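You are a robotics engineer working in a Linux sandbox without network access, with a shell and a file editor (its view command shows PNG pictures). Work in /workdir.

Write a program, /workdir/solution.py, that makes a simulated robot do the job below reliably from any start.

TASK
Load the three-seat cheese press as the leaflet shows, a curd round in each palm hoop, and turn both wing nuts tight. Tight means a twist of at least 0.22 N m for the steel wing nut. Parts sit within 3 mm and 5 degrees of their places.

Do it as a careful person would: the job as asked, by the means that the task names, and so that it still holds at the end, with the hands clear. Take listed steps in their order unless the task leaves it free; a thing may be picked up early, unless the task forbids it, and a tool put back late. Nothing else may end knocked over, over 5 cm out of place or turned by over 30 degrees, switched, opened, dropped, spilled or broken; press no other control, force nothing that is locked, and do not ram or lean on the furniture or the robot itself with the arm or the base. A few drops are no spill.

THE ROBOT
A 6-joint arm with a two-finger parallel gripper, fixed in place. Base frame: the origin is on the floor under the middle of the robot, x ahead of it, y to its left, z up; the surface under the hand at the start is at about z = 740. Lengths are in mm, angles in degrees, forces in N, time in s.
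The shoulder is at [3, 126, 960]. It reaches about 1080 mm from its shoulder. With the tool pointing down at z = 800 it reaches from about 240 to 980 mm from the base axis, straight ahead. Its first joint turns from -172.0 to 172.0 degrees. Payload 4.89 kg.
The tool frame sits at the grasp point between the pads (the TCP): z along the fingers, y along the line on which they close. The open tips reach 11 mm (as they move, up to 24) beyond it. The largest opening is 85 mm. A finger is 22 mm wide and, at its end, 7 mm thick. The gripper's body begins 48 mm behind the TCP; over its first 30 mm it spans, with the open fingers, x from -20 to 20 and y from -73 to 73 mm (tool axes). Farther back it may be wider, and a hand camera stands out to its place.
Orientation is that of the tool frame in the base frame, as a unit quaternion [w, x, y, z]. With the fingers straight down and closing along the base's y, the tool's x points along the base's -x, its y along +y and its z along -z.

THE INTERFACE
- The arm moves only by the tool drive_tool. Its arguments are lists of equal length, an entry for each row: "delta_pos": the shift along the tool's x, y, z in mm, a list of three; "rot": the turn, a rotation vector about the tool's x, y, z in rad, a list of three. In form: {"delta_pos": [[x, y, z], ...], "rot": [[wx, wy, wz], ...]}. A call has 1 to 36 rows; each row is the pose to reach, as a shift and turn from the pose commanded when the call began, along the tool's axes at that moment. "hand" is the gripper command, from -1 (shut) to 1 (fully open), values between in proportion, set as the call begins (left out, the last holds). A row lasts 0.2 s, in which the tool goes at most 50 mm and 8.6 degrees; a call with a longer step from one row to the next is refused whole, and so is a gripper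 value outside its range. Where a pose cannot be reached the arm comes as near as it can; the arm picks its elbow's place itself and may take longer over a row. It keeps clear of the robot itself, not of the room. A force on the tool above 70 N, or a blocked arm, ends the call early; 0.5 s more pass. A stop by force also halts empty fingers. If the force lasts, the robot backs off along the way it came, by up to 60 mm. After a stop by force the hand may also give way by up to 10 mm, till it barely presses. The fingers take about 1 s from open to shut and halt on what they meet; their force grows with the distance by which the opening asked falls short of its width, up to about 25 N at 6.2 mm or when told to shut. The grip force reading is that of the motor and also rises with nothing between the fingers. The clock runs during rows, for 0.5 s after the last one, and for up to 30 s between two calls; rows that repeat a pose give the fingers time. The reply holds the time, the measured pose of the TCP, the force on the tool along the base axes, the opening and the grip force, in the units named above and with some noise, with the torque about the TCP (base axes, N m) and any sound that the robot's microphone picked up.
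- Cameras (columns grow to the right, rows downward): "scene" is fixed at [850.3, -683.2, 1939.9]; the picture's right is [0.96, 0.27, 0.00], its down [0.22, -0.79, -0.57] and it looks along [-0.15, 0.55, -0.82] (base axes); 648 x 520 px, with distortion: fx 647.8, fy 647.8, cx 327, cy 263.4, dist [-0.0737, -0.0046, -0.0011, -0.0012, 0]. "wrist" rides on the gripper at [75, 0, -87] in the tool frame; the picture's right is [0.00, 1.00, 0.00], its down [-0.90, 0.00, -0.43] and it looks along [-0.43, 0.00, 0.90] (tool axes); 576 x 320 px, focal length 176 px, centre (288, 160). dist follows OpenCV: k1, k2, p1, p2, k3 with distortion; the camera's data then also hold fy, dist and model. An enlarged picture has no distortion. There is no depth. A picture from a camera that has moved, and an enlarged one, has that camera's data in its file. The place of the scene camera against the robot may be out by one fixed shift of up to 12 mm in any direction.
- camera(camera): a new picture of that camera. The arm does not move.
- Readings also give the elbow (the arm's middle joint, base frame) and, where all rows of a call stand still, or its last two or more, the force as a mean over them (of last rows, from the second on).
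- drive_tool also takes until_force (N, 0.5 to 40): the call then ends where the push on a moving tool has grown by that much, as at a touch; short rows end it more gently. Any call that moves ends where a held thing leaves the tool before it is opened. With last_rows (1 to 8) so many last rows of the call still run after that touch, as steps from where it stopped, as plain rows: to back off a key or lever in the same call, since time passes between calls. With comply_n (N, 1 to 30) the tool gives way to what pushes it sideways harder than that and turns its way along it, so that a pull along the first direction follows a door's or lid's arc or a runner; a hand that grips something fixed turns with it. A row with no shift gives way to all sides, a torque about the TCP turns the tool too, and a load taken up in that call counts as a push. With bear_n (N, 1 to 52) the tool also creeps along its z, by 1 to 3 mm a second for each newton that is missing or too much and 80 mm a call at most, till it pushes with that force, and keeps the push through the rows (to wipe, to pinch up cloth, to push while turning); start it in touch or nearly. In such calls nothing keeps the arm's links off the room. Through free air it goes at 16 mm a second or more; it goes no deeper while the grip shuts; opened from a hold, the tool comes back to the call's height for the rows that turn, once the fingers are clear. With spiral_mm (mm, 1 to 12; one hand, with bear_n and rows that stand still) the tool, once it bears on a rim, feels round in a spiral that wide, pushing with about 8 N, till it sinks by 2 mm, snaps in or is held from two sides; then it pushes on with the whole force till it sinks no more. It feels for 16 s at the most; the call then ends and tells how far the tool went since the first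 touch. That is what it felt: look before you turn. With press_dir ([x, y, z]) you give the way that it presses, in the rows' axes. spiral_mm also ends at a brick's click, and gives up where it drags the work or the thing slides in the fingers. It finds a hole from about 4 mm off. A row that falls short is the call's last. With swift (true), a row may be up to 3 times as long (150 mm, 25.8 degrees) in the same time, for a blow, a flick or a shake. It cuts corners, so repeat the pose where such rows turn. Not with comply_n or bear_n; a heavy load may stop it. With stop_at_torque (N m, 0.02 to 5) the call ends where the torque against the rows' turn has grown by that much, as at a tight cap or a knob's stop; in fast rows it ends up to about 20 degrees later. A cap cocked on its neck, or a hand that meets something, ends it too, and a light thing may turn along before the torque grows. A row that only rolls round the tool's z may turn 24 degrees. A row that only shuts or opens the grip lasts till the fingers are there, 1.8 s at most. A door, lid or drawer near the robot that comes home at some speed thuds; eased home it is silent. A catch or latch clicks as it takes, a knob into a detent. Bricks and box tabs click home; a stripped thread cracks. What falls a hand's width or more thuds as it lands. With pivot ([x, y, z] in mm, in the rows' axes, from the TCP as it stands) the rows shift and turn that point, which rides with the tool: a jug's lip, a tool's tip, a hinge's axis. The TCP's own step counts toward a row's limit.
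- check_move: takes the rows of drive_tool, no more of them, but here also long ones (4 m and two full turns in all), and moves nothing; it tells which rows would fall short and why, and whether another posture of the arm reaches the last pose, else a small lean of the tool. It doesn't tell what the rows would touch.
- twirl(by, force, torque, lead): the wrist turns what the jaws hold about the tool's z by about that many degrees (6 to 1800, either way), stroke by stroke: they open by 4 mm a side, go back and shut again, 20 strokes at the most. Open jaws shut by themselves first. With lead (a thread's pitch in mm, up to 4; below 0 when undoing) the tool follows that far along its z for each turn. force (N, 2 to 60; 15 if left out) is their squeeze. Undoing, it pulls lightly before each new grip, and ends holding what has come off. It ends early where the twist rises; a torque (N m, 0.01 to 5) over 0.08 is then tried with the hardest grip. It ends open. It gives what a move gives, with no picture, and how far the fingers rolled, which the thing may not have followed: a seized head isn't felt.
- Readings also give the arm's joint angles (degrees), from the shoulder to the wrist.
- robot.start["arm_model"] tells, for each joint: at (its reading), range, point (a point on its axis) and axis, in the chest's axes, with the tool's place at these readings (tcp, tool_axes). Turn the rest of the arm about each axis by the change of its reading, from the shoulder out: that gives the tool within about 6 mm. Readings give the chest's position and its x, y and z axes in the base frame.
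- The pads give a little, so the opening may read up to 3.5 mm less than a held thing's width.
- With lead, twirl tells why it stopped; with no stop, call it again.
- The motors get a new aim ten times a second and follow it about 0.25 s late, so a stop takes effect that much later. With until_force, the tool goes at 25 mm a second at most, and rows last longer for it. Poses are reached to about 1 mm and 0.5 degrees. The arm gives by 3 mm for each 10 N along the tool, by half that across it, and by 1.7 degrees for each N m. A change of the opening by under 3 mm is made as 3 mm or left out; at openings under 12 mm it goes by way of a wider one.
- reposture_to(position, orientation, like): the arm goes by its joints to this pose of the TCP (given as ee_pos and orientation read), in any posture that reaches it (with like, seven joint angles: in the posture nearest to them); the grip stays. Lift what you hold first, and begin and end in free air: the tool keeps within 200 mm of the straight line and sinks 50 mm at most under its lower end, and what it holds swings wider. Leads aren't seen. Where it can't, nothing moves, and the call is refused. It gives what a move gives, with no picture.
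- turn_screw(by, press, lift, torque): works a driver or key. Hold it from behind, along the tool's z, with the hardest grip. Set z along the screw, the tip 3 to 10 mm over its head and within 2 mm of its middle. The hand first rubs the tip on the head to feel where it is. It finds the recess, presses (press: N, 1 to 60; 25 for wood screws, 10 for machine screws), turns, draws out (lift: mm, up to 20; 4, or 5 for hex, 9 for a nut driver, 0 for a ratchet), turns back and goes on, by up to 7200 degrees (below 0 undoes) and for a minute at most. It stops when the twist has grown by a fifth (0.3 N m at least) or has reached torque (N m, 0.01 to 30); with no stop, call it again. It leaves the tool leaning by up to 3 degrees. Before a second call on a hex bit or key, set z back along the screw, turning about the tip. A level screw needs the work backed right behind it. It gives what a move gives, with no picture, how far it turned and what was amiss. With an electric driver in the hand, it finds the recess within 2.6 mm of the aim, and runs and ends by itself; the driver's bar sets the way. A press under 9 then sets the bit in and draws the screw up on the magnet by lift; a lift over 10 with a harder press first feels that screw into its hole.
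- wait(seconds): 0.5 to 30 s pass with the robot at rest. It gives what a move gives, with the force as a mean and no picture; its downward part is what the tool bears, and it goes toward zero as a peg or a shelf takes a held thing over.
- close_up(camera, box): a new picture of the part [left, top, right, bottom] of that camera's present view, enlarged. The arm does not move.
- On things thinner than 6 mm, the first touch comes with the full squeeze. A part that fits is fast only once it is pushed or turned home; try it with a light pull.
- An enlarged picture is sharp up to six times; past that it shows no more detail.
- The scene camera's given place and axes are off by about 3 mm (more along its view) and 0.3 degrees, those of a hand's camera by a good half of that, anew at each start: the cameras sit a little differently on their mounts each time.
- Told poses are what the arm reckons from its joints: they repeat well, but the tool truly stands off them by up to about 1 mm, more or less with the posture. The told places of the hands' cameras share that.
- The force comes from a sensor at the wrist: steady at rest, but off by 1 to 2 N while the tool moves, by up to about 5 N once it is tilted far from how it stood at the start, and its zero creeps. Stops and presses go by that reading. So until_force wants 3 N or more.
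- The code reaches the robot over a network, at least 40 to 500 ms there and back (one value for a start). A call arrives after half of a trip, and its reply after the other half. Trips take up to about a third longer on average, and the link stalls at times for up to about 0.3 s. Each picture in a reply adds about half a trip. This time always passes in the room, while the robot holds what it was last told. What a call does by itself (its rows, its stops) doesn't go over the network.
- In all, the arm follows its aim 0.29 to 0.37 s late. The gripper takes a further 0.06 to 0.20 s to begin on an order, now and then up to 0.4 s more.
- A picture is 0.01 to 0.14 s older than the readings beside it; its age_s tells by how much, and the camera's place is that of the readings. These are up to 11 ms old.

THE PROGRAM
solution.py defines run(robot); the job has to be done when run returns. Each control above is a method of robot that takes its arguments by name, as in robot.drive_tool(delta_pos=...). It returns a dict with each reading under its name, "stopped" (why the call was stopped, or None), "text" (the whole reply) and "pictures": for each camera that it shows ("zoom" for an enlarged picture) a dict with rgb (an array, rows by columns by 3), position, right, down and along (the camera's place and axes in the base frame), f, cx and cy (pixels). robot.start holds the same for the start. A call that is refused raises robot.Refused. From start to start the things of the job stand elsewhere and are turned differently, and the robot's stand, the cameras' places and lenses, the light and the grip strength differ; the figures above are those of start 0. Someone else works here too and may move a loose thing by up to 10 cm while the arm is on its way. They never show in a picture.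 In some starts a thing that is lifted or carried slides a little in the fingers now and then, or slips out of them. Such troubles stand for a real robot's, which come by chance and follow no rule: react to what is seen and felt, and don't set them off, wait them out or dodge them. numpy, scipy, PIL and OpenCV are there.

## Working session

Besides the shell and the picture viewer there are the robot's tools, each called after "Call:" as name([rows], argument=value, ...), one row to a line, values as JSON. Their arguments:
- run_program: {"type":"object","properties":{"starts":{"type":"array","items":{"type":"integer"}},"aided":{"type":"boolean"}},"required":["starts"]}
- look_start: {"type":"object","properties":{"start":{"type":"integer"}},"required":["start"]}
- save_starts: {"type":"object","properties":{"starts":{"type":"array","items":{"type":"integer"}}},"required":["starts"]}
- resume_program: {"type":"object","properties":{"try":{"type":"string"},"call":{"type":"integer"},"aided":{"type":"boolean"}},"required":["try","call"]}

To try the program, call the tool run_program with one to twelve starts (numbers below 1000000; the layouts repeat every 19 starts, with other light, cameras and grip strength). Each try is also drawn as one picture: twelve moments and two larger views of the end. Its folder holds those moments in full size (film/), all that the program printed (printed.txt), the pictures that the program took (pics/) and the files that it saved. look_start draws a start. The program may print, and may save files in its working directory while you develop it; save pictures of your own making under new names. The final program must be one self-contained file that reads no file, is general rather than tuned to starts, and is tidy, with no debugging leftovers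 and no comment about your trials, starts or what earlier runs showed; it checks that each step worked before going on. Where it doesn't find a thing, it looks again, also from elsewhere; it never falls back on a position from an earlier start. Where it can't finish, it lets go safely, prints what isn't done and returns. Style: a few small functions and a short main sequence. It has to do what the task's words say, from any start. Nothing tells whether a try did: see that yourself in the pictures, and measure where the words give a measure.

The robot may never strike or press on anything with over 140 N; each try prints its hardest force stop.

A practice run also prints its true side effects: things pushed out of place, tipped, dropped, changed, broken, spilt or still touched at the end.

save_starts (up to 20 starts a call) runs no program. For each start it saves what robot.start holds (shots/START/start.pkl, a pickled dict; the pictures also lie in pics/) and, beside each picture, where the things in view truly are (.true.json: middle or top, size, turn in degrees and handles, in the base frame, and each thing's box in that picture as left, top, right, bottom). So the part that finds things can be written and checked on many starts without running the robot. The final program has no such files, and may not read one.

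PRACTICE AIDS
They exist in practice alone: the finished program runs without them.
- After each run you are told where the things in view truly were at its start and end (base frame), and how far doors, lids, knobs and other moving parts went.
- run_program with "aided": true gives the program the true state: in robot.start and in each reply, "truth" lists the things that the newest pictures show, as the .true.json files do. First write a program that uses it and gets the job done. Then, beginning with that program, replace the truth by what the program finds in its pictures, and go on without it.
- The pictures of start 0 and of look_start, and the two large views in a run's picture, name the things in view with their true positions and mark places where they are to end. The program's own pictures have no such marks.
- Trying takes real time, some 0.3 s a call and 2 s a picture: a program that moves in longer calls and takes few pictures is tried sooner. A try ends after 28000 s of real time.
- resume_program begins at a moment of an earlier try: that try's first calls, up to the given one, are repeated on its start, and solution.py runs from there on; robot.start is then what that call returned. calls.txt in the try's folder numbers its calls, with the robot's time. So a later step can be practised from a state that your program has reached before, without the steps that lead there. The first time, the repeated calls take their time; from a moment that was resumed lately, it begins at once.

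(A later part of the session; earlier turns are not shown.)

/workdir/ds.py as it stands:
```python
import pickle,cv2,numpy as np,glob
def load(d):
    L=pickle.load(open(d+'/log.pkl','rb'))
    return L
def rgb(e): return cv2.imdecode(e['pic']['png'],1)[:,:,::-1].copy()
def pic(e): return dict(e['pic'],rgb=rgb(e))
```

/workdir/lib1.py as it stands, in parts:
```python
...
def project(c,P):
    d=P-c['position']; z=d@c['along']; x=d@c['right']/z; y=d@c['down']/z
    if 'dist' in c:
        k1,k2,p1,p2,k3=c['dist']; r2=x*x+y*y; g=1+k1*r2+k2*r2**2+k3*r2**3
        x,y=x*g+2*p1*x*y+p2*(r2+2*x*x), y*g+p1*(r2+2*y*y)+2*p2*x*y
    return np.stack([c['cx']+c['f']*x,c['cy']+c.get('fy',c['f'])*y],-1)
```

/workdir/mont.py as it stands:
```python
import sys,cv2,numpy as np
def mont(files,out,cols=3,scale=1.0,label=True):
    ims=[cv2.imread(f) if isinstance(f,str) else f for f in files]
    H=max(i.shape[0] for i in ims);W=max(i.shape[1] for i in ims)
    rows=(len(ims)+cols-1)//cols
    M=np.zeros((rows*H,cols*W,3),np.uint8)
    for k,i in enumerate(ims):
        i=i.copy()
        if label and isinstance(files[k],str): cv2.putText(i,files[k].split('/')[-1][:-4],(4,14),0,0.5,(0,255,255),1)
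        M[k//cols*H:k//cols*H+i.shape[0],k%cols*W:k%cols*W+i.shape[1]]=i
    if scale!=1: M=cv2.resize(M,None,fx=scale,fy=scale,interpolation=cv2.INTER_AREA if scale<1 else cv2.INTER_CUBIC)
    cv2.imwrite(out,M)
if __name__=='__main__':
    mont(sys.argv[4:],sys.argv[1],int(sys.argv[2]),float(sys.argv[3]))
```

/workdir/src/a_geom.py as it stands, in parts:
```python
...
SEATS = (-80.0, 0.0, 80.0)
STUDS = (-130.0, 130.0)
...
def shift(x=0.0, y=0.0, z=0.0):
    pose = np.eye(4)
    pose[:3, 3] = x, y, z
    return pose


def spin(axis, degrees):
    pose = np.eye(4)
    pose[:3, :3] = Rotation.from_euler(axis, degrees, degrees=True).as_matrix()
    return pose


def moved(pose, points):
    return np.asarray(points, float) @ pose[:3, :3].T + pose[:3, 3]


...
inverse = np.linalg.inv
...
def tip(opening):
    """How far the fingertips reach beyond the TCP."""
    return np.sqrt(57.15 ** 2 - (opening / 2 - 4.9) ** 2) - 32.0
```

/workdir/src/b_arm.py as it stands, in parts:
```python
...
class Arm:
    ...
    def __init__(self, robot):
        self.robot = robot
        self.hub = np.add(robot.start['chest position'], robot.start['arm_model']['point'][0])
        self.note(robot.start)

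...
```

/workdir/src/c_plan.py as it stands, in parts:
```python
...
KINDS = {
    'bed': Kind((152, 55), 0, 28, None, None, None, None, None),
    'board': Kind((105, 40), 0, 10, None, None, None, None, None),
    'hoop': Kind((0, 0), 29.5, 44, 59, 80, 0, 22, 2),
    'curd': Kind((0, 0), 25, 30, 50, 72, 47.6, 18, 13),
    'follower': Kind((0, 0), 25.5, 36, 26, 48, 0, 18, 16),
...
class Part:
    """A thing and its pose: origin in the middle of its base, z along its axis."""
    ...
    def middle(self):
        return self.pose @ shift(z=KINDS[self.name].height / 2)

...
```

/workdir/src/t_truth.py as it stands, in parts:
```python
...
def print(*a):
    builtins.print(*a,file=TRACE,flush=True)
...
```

View /workdir/tmp/m.png

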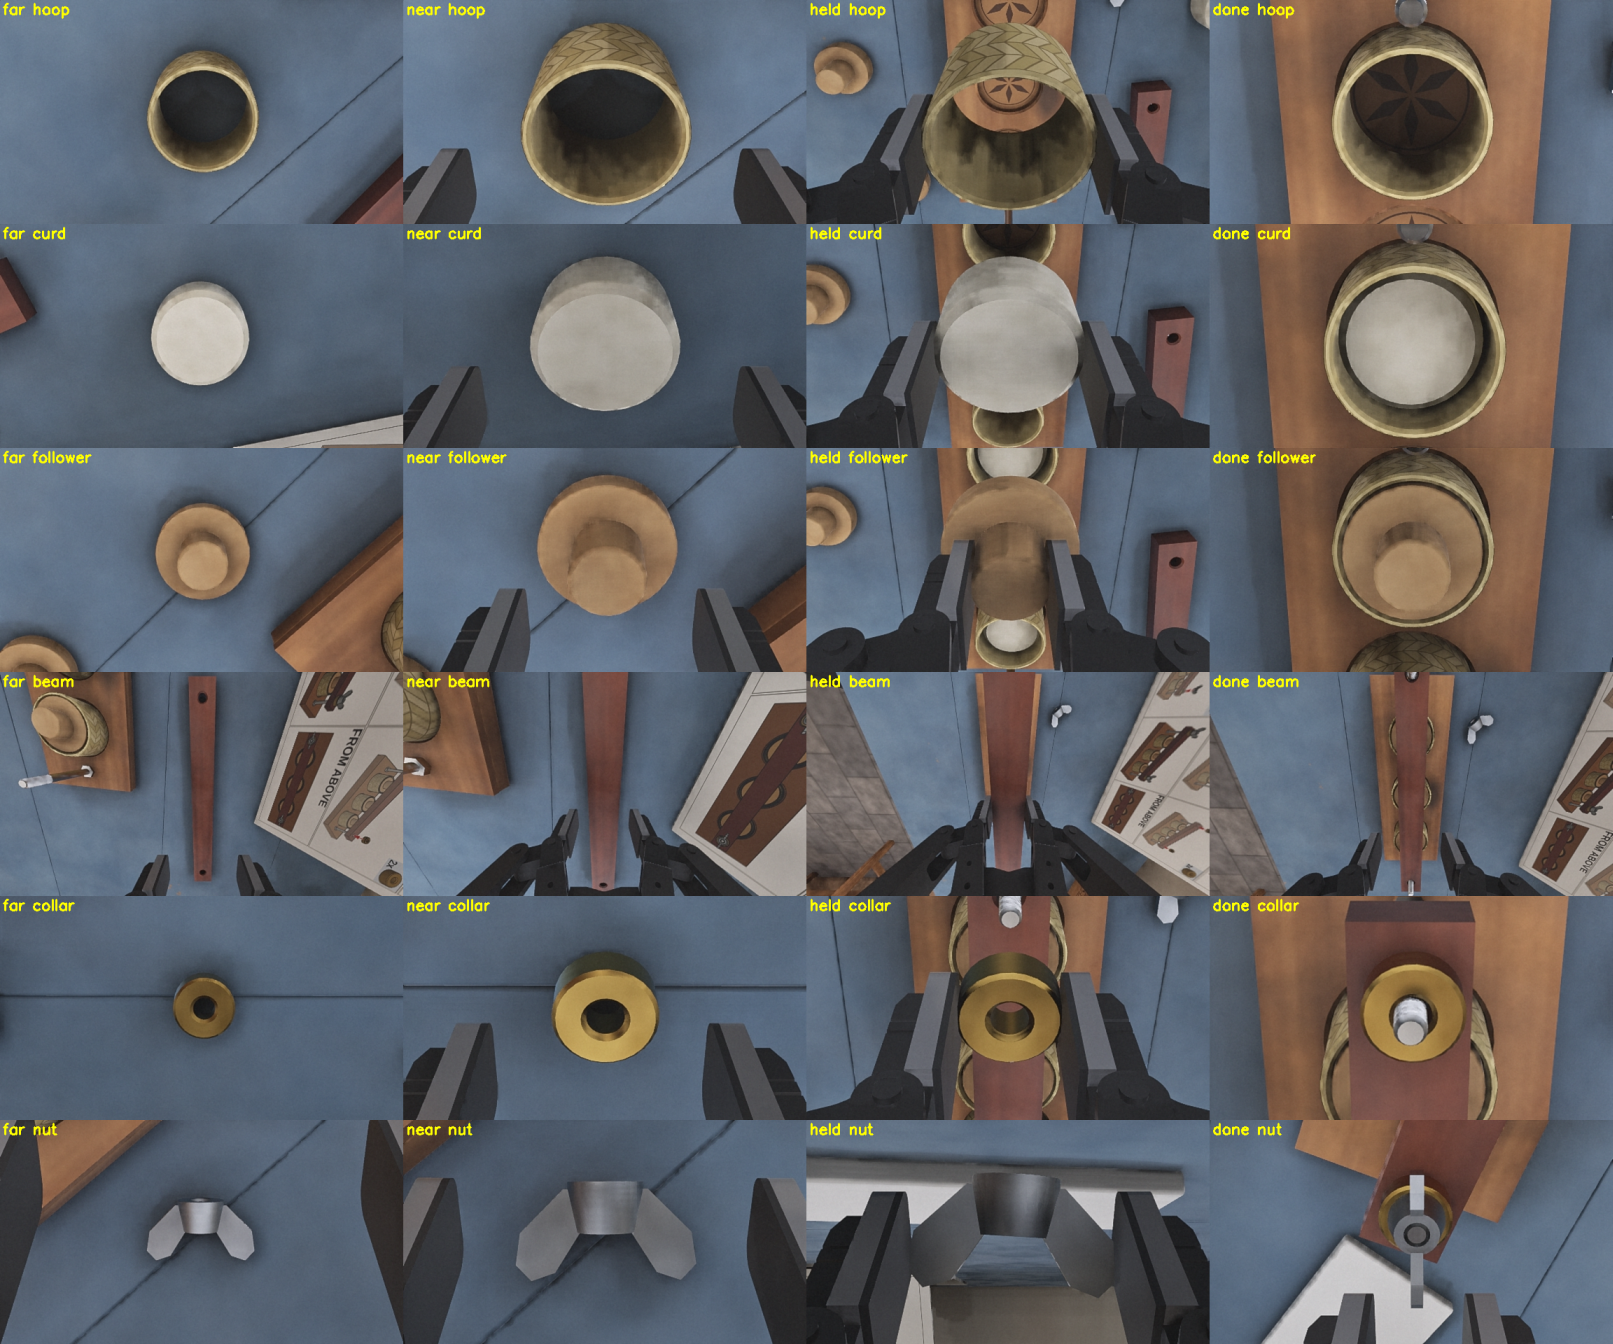

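Call:
save_starts(starts=[19,20,21,22,23,24,25,26,27,28,29,30,31,32,33,34,35,36,37,38])

```text
shots/19: start.pkl, pics/000_scene.true.json, pics/000_wrist.true.json
shots/20: start.pkl, pics/000_scene.true.json, pics/000_wrist.true.json
shots/21: start.pkl, pics/000_scene.true.json, pics/000_wrist.true.json
shots/22: start.pkl, pics/000_scene.true.json, pics/000_wrist.true.json
shots/23: start.pkl, pics/000_scene.true.json, pics/000_wrist.true.json
shots/24: start.pkl, pics/000_scene.true.json, pics/000_wrist.true.json
shots/25: start.pkl, pics/000_scene.true.json, pics/000_wrist.true.json
shots/26: start.pkl, pics/000_scene.true.json, pics/000_wrist.true.json
shots/27: start.pkl, pics/000_scene.true.json, pics/000_wrist.true.json
shots/28: start.pkl, pics/000_scene.true.json, pics/000_wrist.true.json
shots/29: start.pkl, pics/000_scene.true.json, pics/000_wrist.true.json
shots/30: start.pkl, pics/000_scene.true.json, pics/000_wrist.true.json
shots/31: start.pkl, pics/000_scene.true.json, pics/000_wrist.true.json
shots/32: start.pkl, pics/000_scene.true.json, pics/000_wrist.true.json
shots/33: start.pkl, pics/000_scene.true.json, pics/000_wrist.true.json
shots/34: start.pkl, pics/000_scene.true.json, pics/000_wrist.true.json
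shots/35: start.pkl, pics/000_scene.true.json, pics/000_wrist.true.json
shots/36: start.pkl, pics/000_scene.true.json, pics/000_wrist.true.json
shots/37: start.pkl, pics/000_scene.true.json, pics/000_wrist.true.json
shots/38: start.pkl, pics/000_scene.true.json, pics/000_wrist.true.json
```

Call:
save_starts(starts=[39,40,41,42,43,44,45,46,47,48,49,50,51,52,53,54,55,56,57,58])

```text
shots/39: start.pkl, pics/000_scene.true.json, pics/000_wrist.true.json
shots/40: start.pkl, pics/000_scene.true.json, pics/000_wrist.true.json
shots/41: start.pkl, pics/000_scene.true.json, pics/000_wrist.true.json
shots/42: start.pkl, pics/000_scene.true.json, pics/000_wrist.true.json
shots/43: start.pkl, pics/000_scene.true.json, pics/000_wrist.true.json
shots/44: start.pkl, pics/000_scene.true.json, pics/000_wrist.true.json
shots/45: start.pkl, pics/000_scene.true.json, pics/000_wrist.true.json
shots/46: start.pkl, pics/000_scene.true.json, pics/000_wrist.true.json
shots/47: start.pkl, pics/000_scene.true.json, pics/000_wrist.true.json
shots/48: start.pkl, pics/000_scene.true.json, pics/000_wrist.true.json
shots/49: start.pkl, pics/000_scene.true.json, pics/000_wrist.true.json
shots/50: start.pkl, pics/000_scene.true.json, pics/000_wrist.true.json
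shots/51: start.pkl, pics/000_scene.true.json, pics/000_wrist.true.json
shots/52: start.pkl, pics/000_scene.true.json, pics/000_wrist.true.json
shots/53: start.pkl, pics/000_scene.true.json, pics/000_wrist.true.json
shots/54: start.pkl, pics/000_scene.true.json, pics/000_wrist.true.json
shots/55: start.pkl, pics/000_scene.true.json, pics/000_wrist.true.json
shots/56: start.pkl, pics/000_scene.true.json, pics/000_wrist.true.json
shots/57: start.pkl, pics/000_scene.true.json, pics/000_wrist.true.json
shots/58: start.pkl, pics/000_scene.true.json, pics/000_wrist.true.json
```

```bash
cd /workdir; python3 mont.py tmp/m.png 6 0.46 $(for n in $(seq 19 58); do ls shots/$n/pics/*wrist.png; done); cat > st1.py <<'EOF'
import pickle,json,glob,numpy as np,cv2
from lib1 import project
np.set_printoptions(precision=2,suppress=True,linewidth=200)
def chroma(rgb):
    l=np.log(rgb.astype(np.float32)+8); return np.stack([l[...,0]-l[...,1],l[...,2]-l[...,1],l[...,1]],-1)
D={}
for n in range(59):
    s=pickle.load(open(f'shots/{n}/start.pkl','rb')); pic=s['pictures']['wrist']
    T=json.load(open(f'shots/{n}/pics/000_wrist.true.json'))['things']
    c=chroma(cv2.GaussianBlur(pic['rgb'],(0,0),0.7))
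    top=c[:185].reshape(-1,3); b=top[:,1]-top[:,0]; tb=np.median(top[b>np.percentile(b,90)-0.15],0)
    D.setdefault('table',[]).append(tb)
    for t in T:
        k=t['name'].split()[-1]; C=np.array(t['centre']); y=np.radians(t['yaw']); ex=np.array([np.cos(y),np.sin(y),0]); ey=np.array([-np.sin(y),np.cos(y),0])
        a=np.arange(12)*np.pi/6; ring=np.stack([np.cos(a),np.sin(a),0*a],1)
        if k=='bed': P=[C+[0,0,-37]+i*ex+j*ey for i in (-120,-40,40,120) for j in (-40,40)]
        elif k=='beam': P=[C+[0,0,10]+i*ex for i in range(-100,101,25)]
        elif k=='board': P=[C+[0,0,5]+i*ex+j*ey for i in (-90,-40,40,90) for j in (-30,30)]
        elif k=='round': P=C+[0,0,15]+12*ring
        elif k=='follower': P=C+[0,0,-4]+17*ring
        elif k=='hoop': P=C+[0,0,18]+27*ring
        elif k=='collar': P=C+[0,0,6]+8.5*ring
        elif k=='nut': P=[C+i*ex for i in (-15,-12,0,12,15)]
        else: continue
        uv=project(pic,np.array(P)).astype(int)
        if uv.min()<2 or uv[:,0].max()>573 or uv[:,1].max()>183: continue
        D.setdefault(k,[]).append(np.median(c[uv[:,1],uv[:,0]],0)-tb)
for k,v in D.items():
    v=np.array(v); print(k,len(v),*[np.percentile(v[:,i],[0,5,50,95,100]) for i in range(3)])
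EOF
python3 st1.py
```

```text
table 59 [-0.18 -0.18 -0.14 -0.1  -0.09] [0.05 0.06 0.11 0.17 0.18] [4.64 4.68 4.87 5.05 5.15]
round 87 [0.11 0.13 0.16 0.18 0.19] [-0.21 -0.19 -0.16 -0.12 -0.09] [0.27 0.43 0.53 0.67 0.71]
collar 63 [0.12 0.19 0.31 0.38 0.42] [-0.66 -0.61 -0.53 -0.4  -0.16] [-0.33 -0.29  0.05  0.45  0.59]
nut 68 [0.05 0.1  0.12 0.16 0.18] [-0.14 -0.12 -0.08 -0.06 -0.03] [-0.83 -0.46  0.1   0.42  0.56]
board 17 [0.11 0.12 0.15 0.17 0.17] [-0.15 -0.15 -0.12 -0.1  -0.1 ] [0.47 0.48 0.55 0.63 0.66]
bed 20 [0.36 0.38 0.42 0.44 0.45] [-0.45 -0.45 -0.43 -0.41 -0.38] [-0.03 -0.02  0.06  0.18  0.2 ]
hoop 43 [0.17 0.19 0.22 0.27 0.28] [-0.47 -0.45 -0.33 -0.28 -0.26] [-0.16 -0.12  0.02  0.16  0.29]
follower 56 [0.31 0.32 0.35 0.38 0.38] [-0.44 -0.43 -0.41 -0.4  -0.39] [-0.11 -0.08  0.05  0.19  0.27]
beam 13 [0.32 0.35 0.52 0.58 0.6 ] [-0.26 -0.24 -0.21 -0.19 -0.18] [-0.56 -0.54 -0.43  0.15  0.27]
```

View /workdir/tmp/m.png

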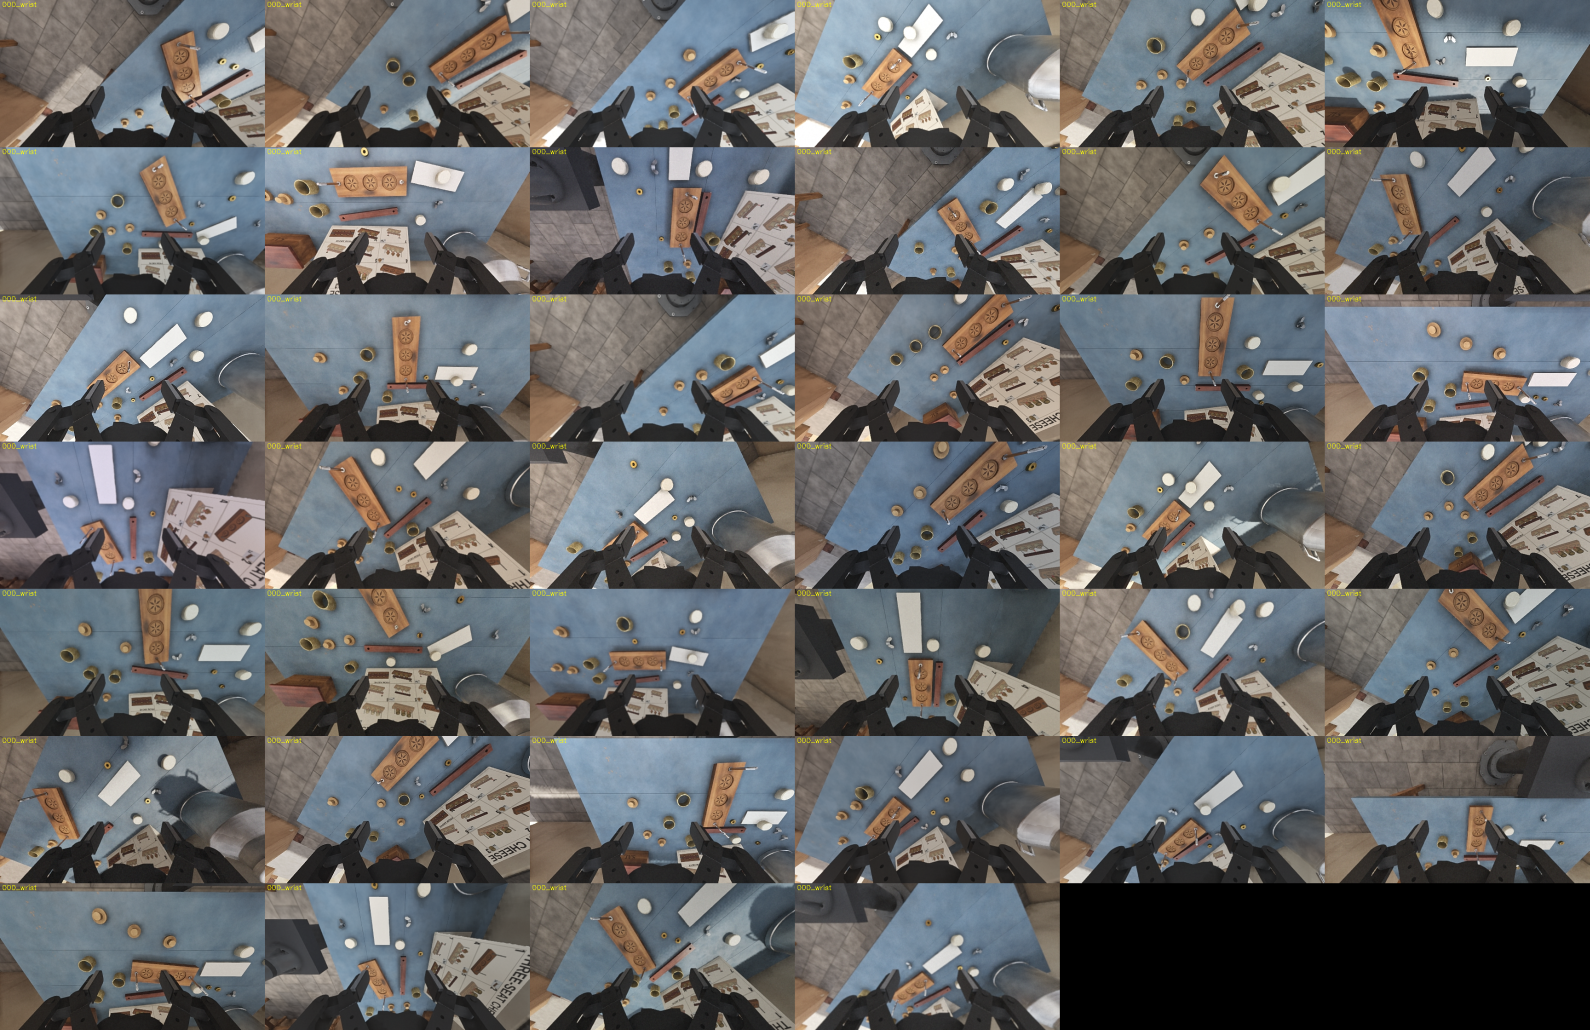

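```bash
cd /workdir/src; cat > d_fit.py <<'EOF'

# ---------------------------------------------------------------- shapes, and fitting them to pictures

def ring(radius, z, x=0.0):
    angles = np.arange(40) * np.pi / 20
    return np.column_stack([x + radius * np.cos(angles), radius * np.sin(angles), np.full(40, z)])


def box(xs, ys, zs):
    return np.array([(x, y, z) for x in xs for y in ys for z in zs], float)


def drum(radius, low, high, bevel):
    return np.vstack([ring(radius - bevel, low), ring(radius, low + bevel),
                      ring(radius, high - bevel), ring(radius - bevel, high)])


def plank(x, y, high, bevel):
    return np.vstack([box((bevel - x, x - bevel), (bevel - y, y - bevel), (0, high)),
                      box((-x, x), (-y, y), (bevel, high - bevel))])


WING = np.array([(x, y, z) for x, z in ((10, 2), (22, 13), (23, 21), (19, 25), (13, 23), (7, 13)) for y in (-2.3, 2.3)])
PETAL = np.array([(2, 0, 21), (11.6, -3.2, 21), (23, 0, 21), (11.6, 3.2, 21)])
SOLIDS = {
    'bed': [plank(152, 55, 28, 1)],
    'board': [plank(105, 40, 10, 0.5)],
    'hoop': [drum(29.5, 0, 44, 0.55)],
    'curd': [drum(25, 0, 30, 2.5)],
    'follower': [drum(25.5, 0, 14, 0.8), drum(13, 13, 36, 0.6)],
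    'beam': [plank(150, 16, 20, 0.7)],
    'collar': [drum(13, 0, 12, 1)],
    'nut': [np.vstack([ring(10, 0), ring(7, 13.5)]), WING, WING * (-1, 1, 1)],
}
MARKS = {
    'bed': [moved(shift(seat) @ spin('z', turn), PETAL) for seat in SEATS for turn in range(0, 360, 60)],
    'hoop': [ring(27, 44)],
    'beam': [ring(5.5, 19.5, stud) for stud in STUDS],
    'collar': [ring(5.8, 12)],
    'nut': [ring(5.2, 13.5), ring(7, 13.5)],
}


def hand_solids(opening):
    end, pad = tip(opening), opening / 2
    finger = [box((-12, 12), (pad - 0.5, pad + 9), (end - 38, end + 0.5)),
              np.vstack([box((-8, 8), (pad + 6, pad + 12), (end - 12,)), box((-20, 20), (pad + 4, pad + 28), (end - 40,)),
                         box((-20, 20), (15, 76), (-50, -78))])]
    return finger + [solid * (1, -1, 1) for solid in finger] + [box((-37, 37), (-30, 30), (-52, -78))]


class View:
    """A picture of the wrist camera, with the means to hold shapes against it."""

    def __init__(self, picture, eye):
        self.eye, self.opening = eye, eye.arm.opening
        self.told = camera_pose(picture)
        self.tool = self.told @ inverse(eye.mount)
        self.f, self.centre = picture['f'], np.array([picture['cx'], picture['cy']]) - 0.5
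        light = np.log(picture['rgb'].astype(np.float32) + 10)
        self.image = np.dstack([light[..., 0] - light[..., 1], light[..., 2] - light[..., 1], light[..., 1]])
        self.open = np.zeros(light.shape[:2], np.float32)
        self.open[2:-2, 2:-2] = 1
        for solid in hand_solids(self.opening):
            self.hide(moved(self.tool, solid))
        self.cache = {}

    @property
    def camera(self):
        return self.told @ self.eye.error

    def project(self, points):
        camera = self.camera
        local = (points - camera[:3, 3]) @ camera[:3, :3]
        return self.centre + self.f * local[..., :2] / np.maximum(local[..., 2:], 10)

    def scale(self, pose):
        """Pixels to a millimetre at a pose."""
        return self.f / max((inverse(self.told) @ pose)[2, 3], 10)

    def hide(self, solid):
        cv2.fillConvexPoly(self.open, cv2.convexHull(self.project(solid).astype(np.int32)), 0)

    @staticmethod
    def sample(image, pixels):
        pixels = np.atleast_3d(pixels.astype(np.float32).T).T if pixels.ndim < 3 else pixels.astype(np.float32)
        return cv2.remap(image, pixels, None, cv2.INTER_LINEAR)

    def edges(self, blur):
        """Colour gradients as strength and doubled direction."""
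        blur = max(round(blur * 2) / 2, 0.8)
        if blur not in self.cache:
            smooth = cv2.GaussianBlur(self.image * np.float32([2, 2, 1]), (0, 0), blur)
            dy, dx = (slope * blur for slope in np.gradient(smooth, axis=(0, 1)))
            self.cache[blur] = np.dstack([(dx * dx + dy * dy).sum(2), (dx * dx - dy * dy).sum(2), (2 * dx * dy).sum(2)])
        return self.cache[blur]

    def grain(self, blur):
        """Edge directions, about 1 long on any clear edge, and where the picture is open."""
        key = 'grain', max(round(blur * 2) / 2, 0.8)
        if key not in self.cache:
            edges = self.edges(blur)
            near = cv2.GaussianBlur(edges[..., 0], (0, 0), 1.5 * key[1])
            weight = self.open / (0.5 * edges[..., 0] + near * 0.8 + FAINT ** 2)
            self.cache[key] = np.dstack([edges[..., 1] * weight, edges[..., 2] * weight, self.open])
        return self.cache[key]

    def outline(self, name, pose, count, marks=True):
        """Points of a shape that should show as edges, in its own frame, and the edges' normals in the picture."""
        loops = []
        for solid in SOLIDS[name]:
            pixels = self.project(moved(pose, solid)).astype(np.float32)
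            loops.append(solid[cv2.convexHull(pixels, returnPoints=False)[:, 0]])
        solids = len(loops)
        sight = self.told[:3, 3] - pose[:3, 3]
        if marks and sight @ pose[:3, 2] > 0.5 * np.linalg.norm(sight):
            loops += MARKS.get(name, [])
        loops = [np.vstack([loop, loop[:1]]) for loop in loops]
        drawn = [self.project(moved(pose, loop)) for loop in loops]
        sides = [np.diff(line, axis=0) for line in drawn]
        runs = [np.r_[0, np.cumsum(np.hypot(*side.T) + 1e-9)] for side in sides]
        pitch = sum(run[-1] for run in runs) / count
        points, normals = [], []
        for k, (loop, side, run) in enumerate(zip(loops, sides, runs)):
            at = np.arange(pitch * (k * 0.618 % 1), run[-1], pitch)
            i = np.searchsorted(run, at, 'right') - 1
            length = (run[i + 1] - run[i])[:, None]
            share = (at - run[i])[:, None] / length
            pixels, keep = drawn[k][i] + share * side[i], np.ones(len(at), bool)
            for other in range(solids) if k < solids else ():
                if other != k:
                    offset = pixels[:, None] - drawn[other][:-1]
                    keep &= (sides[other][:, 0] * offset[..., 1] < sides[other][:, 1] * offset[..., 0]).any(1)
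            points.append((loop[i] + share * (loop[i + 1] - loop[i]))[keep])
            normals.append((side[i][:, ::-1] * (1, -1) / length)[keep])
        return np.vstack(points), np.vstack(normals)

    def trace(self, name, pose, reach, marks=True):
        """Model points, their normals, and the pixels of the best edges within reach; and how many were looked for."""
        points, normals = self.outline(name, pose, 320 if name in ('bed', 'beam') else 140, marks)
        pixels = self.project(moved(pose, points))
        shown = self.sample(self.open, pixels)[0] > 0.99
        points, normals, pixels = points[shown], normals[shown], pixels[shown]
        if len(points) < 8:
            return points[:0], normals[:0], pixels[:0], 0
        span = max(reach * self.scale(pose), 2.5)
        steps = np.linspace(-span, span, 2 * int(span * 2) + 1)
        edges = self.sample(self.edges(span / 8), pixels[:, None] + steps[:, None] * normals[:, None])
        across = edges[..., 1] * (normals[:, :1] ** 2 - normals[:, 1:] ** 2) + edges[..., 2] * 2 * normals.prod(1)[:, None]
        strength = np.sqrt(np.maximum(across, 0))
        peak = (strength >= np.roll(strength, 1, 1)) & (strength >= np.roll(strength, -1, 1)) & (across > 0.6 * edges[..., 0])
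        peak[:, [0, -1]] = False
        merit = peak * strength * np.exp(-(steps / span) ** 2)
        best = merit.argmax(1)
        rows = np.arange(len(best))
        around = strength[rows[:, None], np.clip(best[:, None] + (-1, 0, 1), 0, len(steps) - 1)]
        vertex = 0.5 * (around[:, 0] - around[:, 2]) / np.minimum(around @ (1, -2, 1), -1e-9)
        found = merit[rows, best] > FAINT / 2
        hits = pixels + (steps[best] + np.clip(vertex, -0.5, 0.5) * (steps[1] - steps[0]))[:, None] * normals
        return points[found], normals[found], hits[found], len(points)

    def misses(self, pose, traced):
        points, normals, hits, _ = traced
        return ((self.project(moved(pose, points)) - hits) * normals).sum(1) / self.scale(pose)


FAINT = 0.015


def camera_pose(picture):
    pose = shift(*picture['position'])
    pose[:3, :3] = Rotation.from_matrix(np.column_stack([picture[axis] for axis in ('right', 'down', 'along')])).as_matrix()
    return pose


def nudge(values):
    """The small pose made of three shifts and three turns."""
    pose = shift(*values[:3])
    pose[:3, :3] = Rotation.from_rotvec(values[3:], degrees=True).as_matrix()
    return pose


def match(views, name, poses, reach, step=2.0):
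    """Slides each pose over the table and returns the one whose outline has the best edges: score, pose."""
    grid = np.arange(-(reach // step), reach // step + 1) * step
    slides = box(grid, grid, (0,))
    best = -1.0, poses[0]
    for pose in poses:
        total, shown = 0.0, 0.0
        for view in views:
            points, normals = view.outline(name, pose, 56, name != 'bed')
            grain = view.sample(view.grain(0.5 * step * view.scale(pose)), view.project(moved(pose, points) + slides[:, None]))
            total += (grain[..., 0] @ (normals[:, 0] ** 2 - normals[:, 1] ** 2) + grain[..., 1] @ (2 * normals.prod(1))) / len(points)
            shown += grain[..., 2].mean(1)
        scores = total / np.maximum(shown + 0.1, 0.7)
        if scores.max() > best[0]:
            best = scores.max(), shift(*slides[scores.argmax()]) @ pose
    return best


def solve(misses, play, start, scale):
    """Robust Gauss-Newton; play is how far each value is expected to stray from 0."""
    values, free = np.array(start, float), np.flatnonzero(play)
    for _ in range(3):
        miss = misses(values)
        slopes = np.column_stack([(misses(values + 0.01 * np.eye(len(play))[k]) - miss) / 0.01 for k in free])
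        weight = 1 / (scale ** 2 + miss ** 2) / 4
        prior = 1 / np.square(play)[free]
        values[free] -= np.linalg.solve((slopes.T * weight) @ slopes + np.diag(prior),
                                        (slopes.T * weight) @ miss + prior * values[free])
    return values


def fit(views, name, pose, play, reaches=(3, 2, 1.2), axes=np.eye(4), marks=True):
    """Pulls a pose onto the edges. Play is along and about the axes. Returns the share of edges met, and the pose."""
    frame = axes.copy()
    frame[:3, 3] = moved(pose, (0, 0, KINDS[name].height / 2))
    local, values = inverse(frame) @ pose, np.zeros(6)

    def misses(trial):
        return np.concatenate([view.misses(frame @ nudge(trial) @ local, traced) for view, traced in zip(views, traces)])

    for reach in reaches:
        traces = [view.trace(name, frame @ nudge(values) @ local, reach, marks) for view in views]
        values = solve(misses, np.array(play, float), values, reach / 4)
    slack = max(0.7, 0.8 / min(view.scale(pose) for view in views))
    return np.sum(np.abs(misses(values)) < slack) / max(sum(traced[3] for traced in traces), 40), frame @ nudge(values) @ local


def calibrate(eye, views, pose):
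    """Finds how the wrist camera really sits, from pictures of the bed from all sides. Returns the bed's pose."""
    values = np.zeros(12)

    def misses(trial):
        eye.error = nudge(trial[6:])
        return np.concatenate([view.misses(pose @ nudge(trial[:6]), traced) for view, traced in zip(views, traces)])

    for reach in (7, 5, 3, 2, 1.5, 1.2):
        traces = [view.trace('bed', pose @ nudge(values[:6]), reach, reach <= 2) for view in views]
        values = solve(misses, np.array([20, 20, 0, 0, 0, 5, 4, 4, 4, 0.5, 0.5, 0.5]), values, reach / 4)
        eye.error = nudge(values[6:])
    return pose @ nudge(values[:6])

EOF
cd ..; cat > dev.py <<'EOF'
import numpy as np, cv2, pickle, glob, time, builtins
from ds import load, rgb, pic
from mont import mont
np.set_printoptions(precision=2,suppress=True,linewidth=200)
import sys
def build(files):
    g={'__name__':'sol'}
    import types; m=types.ModuleType('sol'); sys.modules['sol']=m
    exec(compile(''.join(open('src/'+f).read() for f in files),'sol','exec'),m.__dict__); return m
S=build(['a_geom.py','b_arm.py','c_plan.py','d_fit.py'])
MOUNT = S.shift(75, 0, -87) @ np.array([[0, -.9026, -.4305, 0], [1, 0, 0, 0], [0, -.4305, .9026, 0], [0, 0, 0, 1]])
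class O: pass
def eye():
    e=O(); e.arm=O(); e.mount=MOUNT; e.error=np.eye(4); return e
def view(e,ey):
    ey.arm.opening=e['opening']; v=S.View(pic(e),ey); v.rgb=rgb(e); v.entry=e; return v
def tparts(e):
    out=[]
    for t in e['truth'] or []:
        name=[k for k in S.KINDS if k in t['name']]
        if not name: continue
        name=name[0]; h={'bed':130}.get(name,S.KINDS[name].height); tilt=t['tilt']
        pose=S.shift(*t['centre'])@S.spin('z',t['yaw'])@S.spin('x',tilt if name=='nut' and tilt>45 else 0)@S.shift(z=-h/2)
        if tilt<3 and abs(pose[2,3]-740)<1: pose[2,3]=740
        p=S.Part(name,pose); p.tilt=tilt; out.append(p)
    return out
def draw(v,items,reach=1.2,up=2,marks=True):
    im=cv2.resize(v.rgb[:,:,::-1],None,fx=up,fy=up,interpolation=cv2.INTER_CUBIC)
    m=cv2.resize(v.open,None,fx=up,fy=up,interpolation=cv2.INTER_NEAREST); im[...,0]=np.where(m<.5,np.minimum(im[...,0].astype(int)+60,255),im[...,0])
    for name,pose in items:
        P,N=v.outline(name,pose,200,marks)
        for q in (v.project(S.moved(pose,P))+.5)*up-.5: cv2.circle(im,(int(round(q[0]*4)),int(round(q[1]*4))),4,(0,0,255),-1,cv2.LINE_AA,2)
    return im
def calibrated(L):
    ey=eye(); V=[view(e,ey) for e in L if e['tag']=='calib']
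    bed=[p for p in tparts(V[0].entry) if p.name=='bed'][0]
    return ey,V,bed,S.calibrate(ey,V,bed.pose)
def vals(T): 
    from scipy.spatial.transform import Rotation
    return np.r_[T[:3,3],Rotation.from_matrix(T[:3,:3]).as_rotvec(degrees=True)]
RUNS=['runs/011_start7']+[f'runs/013_start{n}' for n in range(6)]
EOF
cat > t1.py <<'EOF'
from dev import *
for r in RUNS:
    L=load(r); t=time.time(); ey,V,bed,pose=calibrated(L)
    print(r,vals(ey.error),vals(S.inverse(bed.pose)@pose),round(time.time()-t,2))
    for v in V:
        q,p=S.fit([v],'bed',pose,[5,5,0,0,0,2]); q2,p2=S.fit([v],'bed',pose,[5,5,0,0,0,2],marks=False); print('   ',round(q,2),vals(S.inverse(pose)@p)[[0,1,5]],round(q2,2),vals(S.inverse(pose)@p2)[[0,1,5]])
    if r.endswith('2'): mont([draw(v,[('bed',pose)]) for v in V],'tmp/m.png',2,0.7)
EOF
python3 t1.py
```

```text
runs/011_start7 [ 1.52  0.63 -0.9   0.1   0.04 -0.01] [ 0.32 -0.49  0.    0.    0.    0.07] 0.35
    0.92 [-0.01 -0.01 -0.01] 0.96 [-0.01  0.   -0.  ]
    0.88 [-0.08  0.05 -0.01] 0.97 [-0.37  0.06 -0.  ]
    0.92 [0.02 0.01 0.01] 0.96 [0.03 0.03 0.  ]
    0.86 [ 0.01  0.01 -0.01] 0.96 [0.07 0.08 0.05]
runs/013_start0 [-0.3   1.78  9.11  0.18 -0.14 -0.07] [-0.14 -0.35  0.    0.    0.    0.18] 0.34
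    0.89 [ 0.15  0.06 -0.02] 0.98 [-0.39  0.05 -0.03]
    0.93 [-0.01 -0.04  0.02] 0.97 [-0.04 -0.04  0.02]
    0.87 [-0.09  0.12 -0.05] 0.96 [-0.17  0.02 -0.1 ]
    0.88 [ 0.04 -0.   -0.01] 0.96 [-0.04  0.01 -0.01]
runs/013_start1 [ 0.19 -0.16  4.61  0.25  0.01 -0.16] [0.54 0.46 0.   0.   0.   0.39] 0.23
    0.92 [ 0.05 -0.    0.01] 0.96 [ 0.03 -0.01  0.  ]
    0.9 [ 0.06 -0.02 -0.03] 0.98 [-0.03  0.03 -0.05]
    0.95 [-0.05 -0.03  0.01] 0.97 [-0.01 -0.02  0.01]
    0.92 [-0.02  0.1  -0.03] 0.98 [-0.03  0.09 -0.03]
runs/013_start2 [-0.18 -0.57  3.74 -0.06 -0.06  0.02] [-1.05  0.38  0.    0.    0.   -0.15] 0.3
    0.93 [-0.03  0.11  0.06] 0.96 [-0.06  0.09  0.05]
    0.91 [ 0.35 -0.14 -0.03] 0.98 [ 0.14 -0.08 -0.05]
    0.95 [-0.04  0.   -0.02] 0.97 [-0.12  0.04 -0.02]
    0.92 [-0.1  -0.09  0.  ] 0.98 [-0.08 -0.07 -0.02]
runs/013_start3 [-0.58  1.    1.63  0.09  0.02  0.1 ] [-0.46 -0.33  0.    0.    0.   -0.14] 0.26
    0.93 [0.   0.02 0.02] 0.96 [-0.06 -0.01  0.01]
    0.91 [ 0.11 -0.02  0.01] 0.97 [-0.16  0.04 -0.  ]
    0.94 [ 0.01 -0.01 -0.01] 0.97 [-0.06  0.02 -0.01]
    0.9 [-0.12 -0.   -0.03] 0.93 [-0.4   0.03 -0.02]
runs/013_start4 [-0.01 -0.14 -0.15  0.25  0.05 -0.04] [ 0.34  0.32  0.    0.    0.   -0.3 ] 0.2
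    0.92 [-0.08  0.13 -0.  ] 0.97 [-0.09  0.12  0.  ]
    0.88 [ 0.24 -0.19 -0.  ] 0.98 [ 0.14 -0.15 -0.06]
    0.92 [-0.03  0.03  0.02] 0.97 [-0.08  0.05  0.01]
    0.89 [-0.01 -0.17  0.  ] 0.97 [ 0.05 -0.19 -0.03]
runs/013_start5 [0.61 2.77 0.96 0.22 0.01 0.06] [ 0.5  -0.88  0.    0.    0.    0.6 ] 0.21
    0.9 [ 0.11 -0.16  0.02] 0.97 [-0.05 -0.19  0.03]
    0.92 [-0.04  0.02 -0.01] 0.97 [-0.06  0.02 -0.02]
    0.88 [-0.12 -0.08 -0.01] 0.98 [-0.26 -0.11 -0.02]
    0.93 [0.02 0.09 0.01] 0.97 [-0.04  0.08  0.01]
```

```bash
cd /workdir; cat > t2.py <<'EOF'
from dev import *
rng=np.random.default_rng(0)
res={}; ims={}
for r in RUNS:
    L=load(r); ey,V,bed,pose=calibrated(L)
    for e in L:
        t=e['tag'].split()
        if t[0] not in ('far','near'): continue
        v=view(e,ey); name=t[1]
        c=[p for p in tparts(e) if p.name==name]
        if not c: continue
        p=min(c,key=lambda p:np.linalg.norm(v.project(p.middle[:3,3])-(288,160)))
        if name!='nut' and p.tilt>5: continue
        q,f=S.fit([v],name,p.pose,[5,5,0,0,0,10 if name in('nut','beam') else 0])
        q2,f2=S.fit([v],name,f,[5,5,5,0,0,10 if name in('nut','beam') else 0],reaches=(1.5,1))
        key=name+('L' if p.lying else '')+' '+t[0]
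        res.setdefault(key,[]).append((r[-1],q,*(f-p.pose)[:2,3],q2,(f2-f)[2,3]))
        ims.setdefault(key,[]).append((q,draw(v,[(name,f)],up=1)))
for k,v in sorted(res.items()):
    a=np.array([x[1:] for x in v]); print(k,len(a),'q',np.percentile(a[:,0],[0,20,50]),'err',np.percentile(np.hypot(a[:,1],a[:,2]),[50,90,100]),'dz by run',{n:round(float(np.median([x[5] for x in v if x[0]==n])),1) for n in sorted(set(x[0] for x in v))})
mont([sorted(ims[k],key=lambda x:x[0])[len(ims[k])//4][1] for k in sorted(ims)],'tmp/m.png',3,0.9)
EOF
python3 t2.py
```

```text
beam far 5 q [0.86 0.89 0.92] err [0.88 1.23 1.29] dz by run {'0': 6.4, '1': 2.0, '2': 3.2, '3': 5.4, '5': 5.6}
beam near 5 q [0.97 0.99 1.  ] err [0.81 1.04 1.17] dz by run {'0': 1.0, '1': 0.7, '2': 0.6, '3': 1.4, '5': 1.1}
collar far 10 q [0.79 0.82 0.83] err [0.53 1.63 1.65] dz by run {'0': -5.8, '1': -4.2, '2': -3.8, '3': -3.6, '5': -4.7}
collar near 10 q [0.96 0.96 0.97] err [0.74 1.42 1.62] dz by run {'0': -3.1, '1': -2.5, '2': -2.4, '3': -2.3, '5': -2.9}
curd far 19 q [0.79 1.   1.  ] err [0.59 1.28 1.69] dz by run {'0': -1.6, '1': -2.1, '2': -2.4, '3': -2.1, '4': -1.8, '5': -1.9, '7': -2.3}
curd near 19 q [0.51 0.58 0.61] err [0.56 1.19 1.25] dz by run {'0': -2.6, '1': -2.2, '2': -2.6, '3': -2.6, '4': -2.3, '5': -2.5, '7': -2.8}
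follower far 18 q [1. 1. 1.] err [0.63 1.36 1.83] dz by run {'0': 0.9, '1': 1.0, '2': 1.0, '3': 1.3, '5': 0.3}
follower near 18 q [0.78 0.85 0.89] err [0.63 1.39 1.45] dz by run {'0': -1.1, '1': -0.4, '2': -0.6, '3': -0.7, '5': -1.0}
hoop far 26 q [0.76 0.85 0.9 ] err [0.71 1.12 1.29] dz by run {'0': 0.4, '1': 0.5, '2': 0.9, '3': 0.8, '4': 0.7, '5': 0.4, '7': 0.6}
hoop near 26 q [0.57 0.68 0.71] err [0.66 1.03 1.28] dz by run {'0': 0.4, '1': -0.4, '2': -0.4, '3': -0.4, '4': -0.1, '5': -0.6, '7': -0.5}
nut far 10 q [0.54 0.63 0.67] err [0.77 1.36 1.74] dz by run {'0': 0.3, '1': 0.1, '2': -0.0, '3': 0.2, '5': 0.8}
nut near 10 q [0.67 0.67 0.72] err [0.59 1.34 1.69] dz by run {'0': 0.1, '1': -0.1, '2': 0.4, '3': -0.1, '5': 0.4}
nutL far 38 q [0.66 0.89 0.91] err [1.4  2.05 2.98] dz by run {'0': -0.4, '1': 0.6, '2': 0.8, '3': 0.7, '5': -0.3}
nutL near 32 q [0.76 0.83 0.9 ] err [1.07 1.83 2.41] dz by run {'0': -0.7, '1': -0.1, '2': 0.1, '3': -2.0, '5': -2.0}
```

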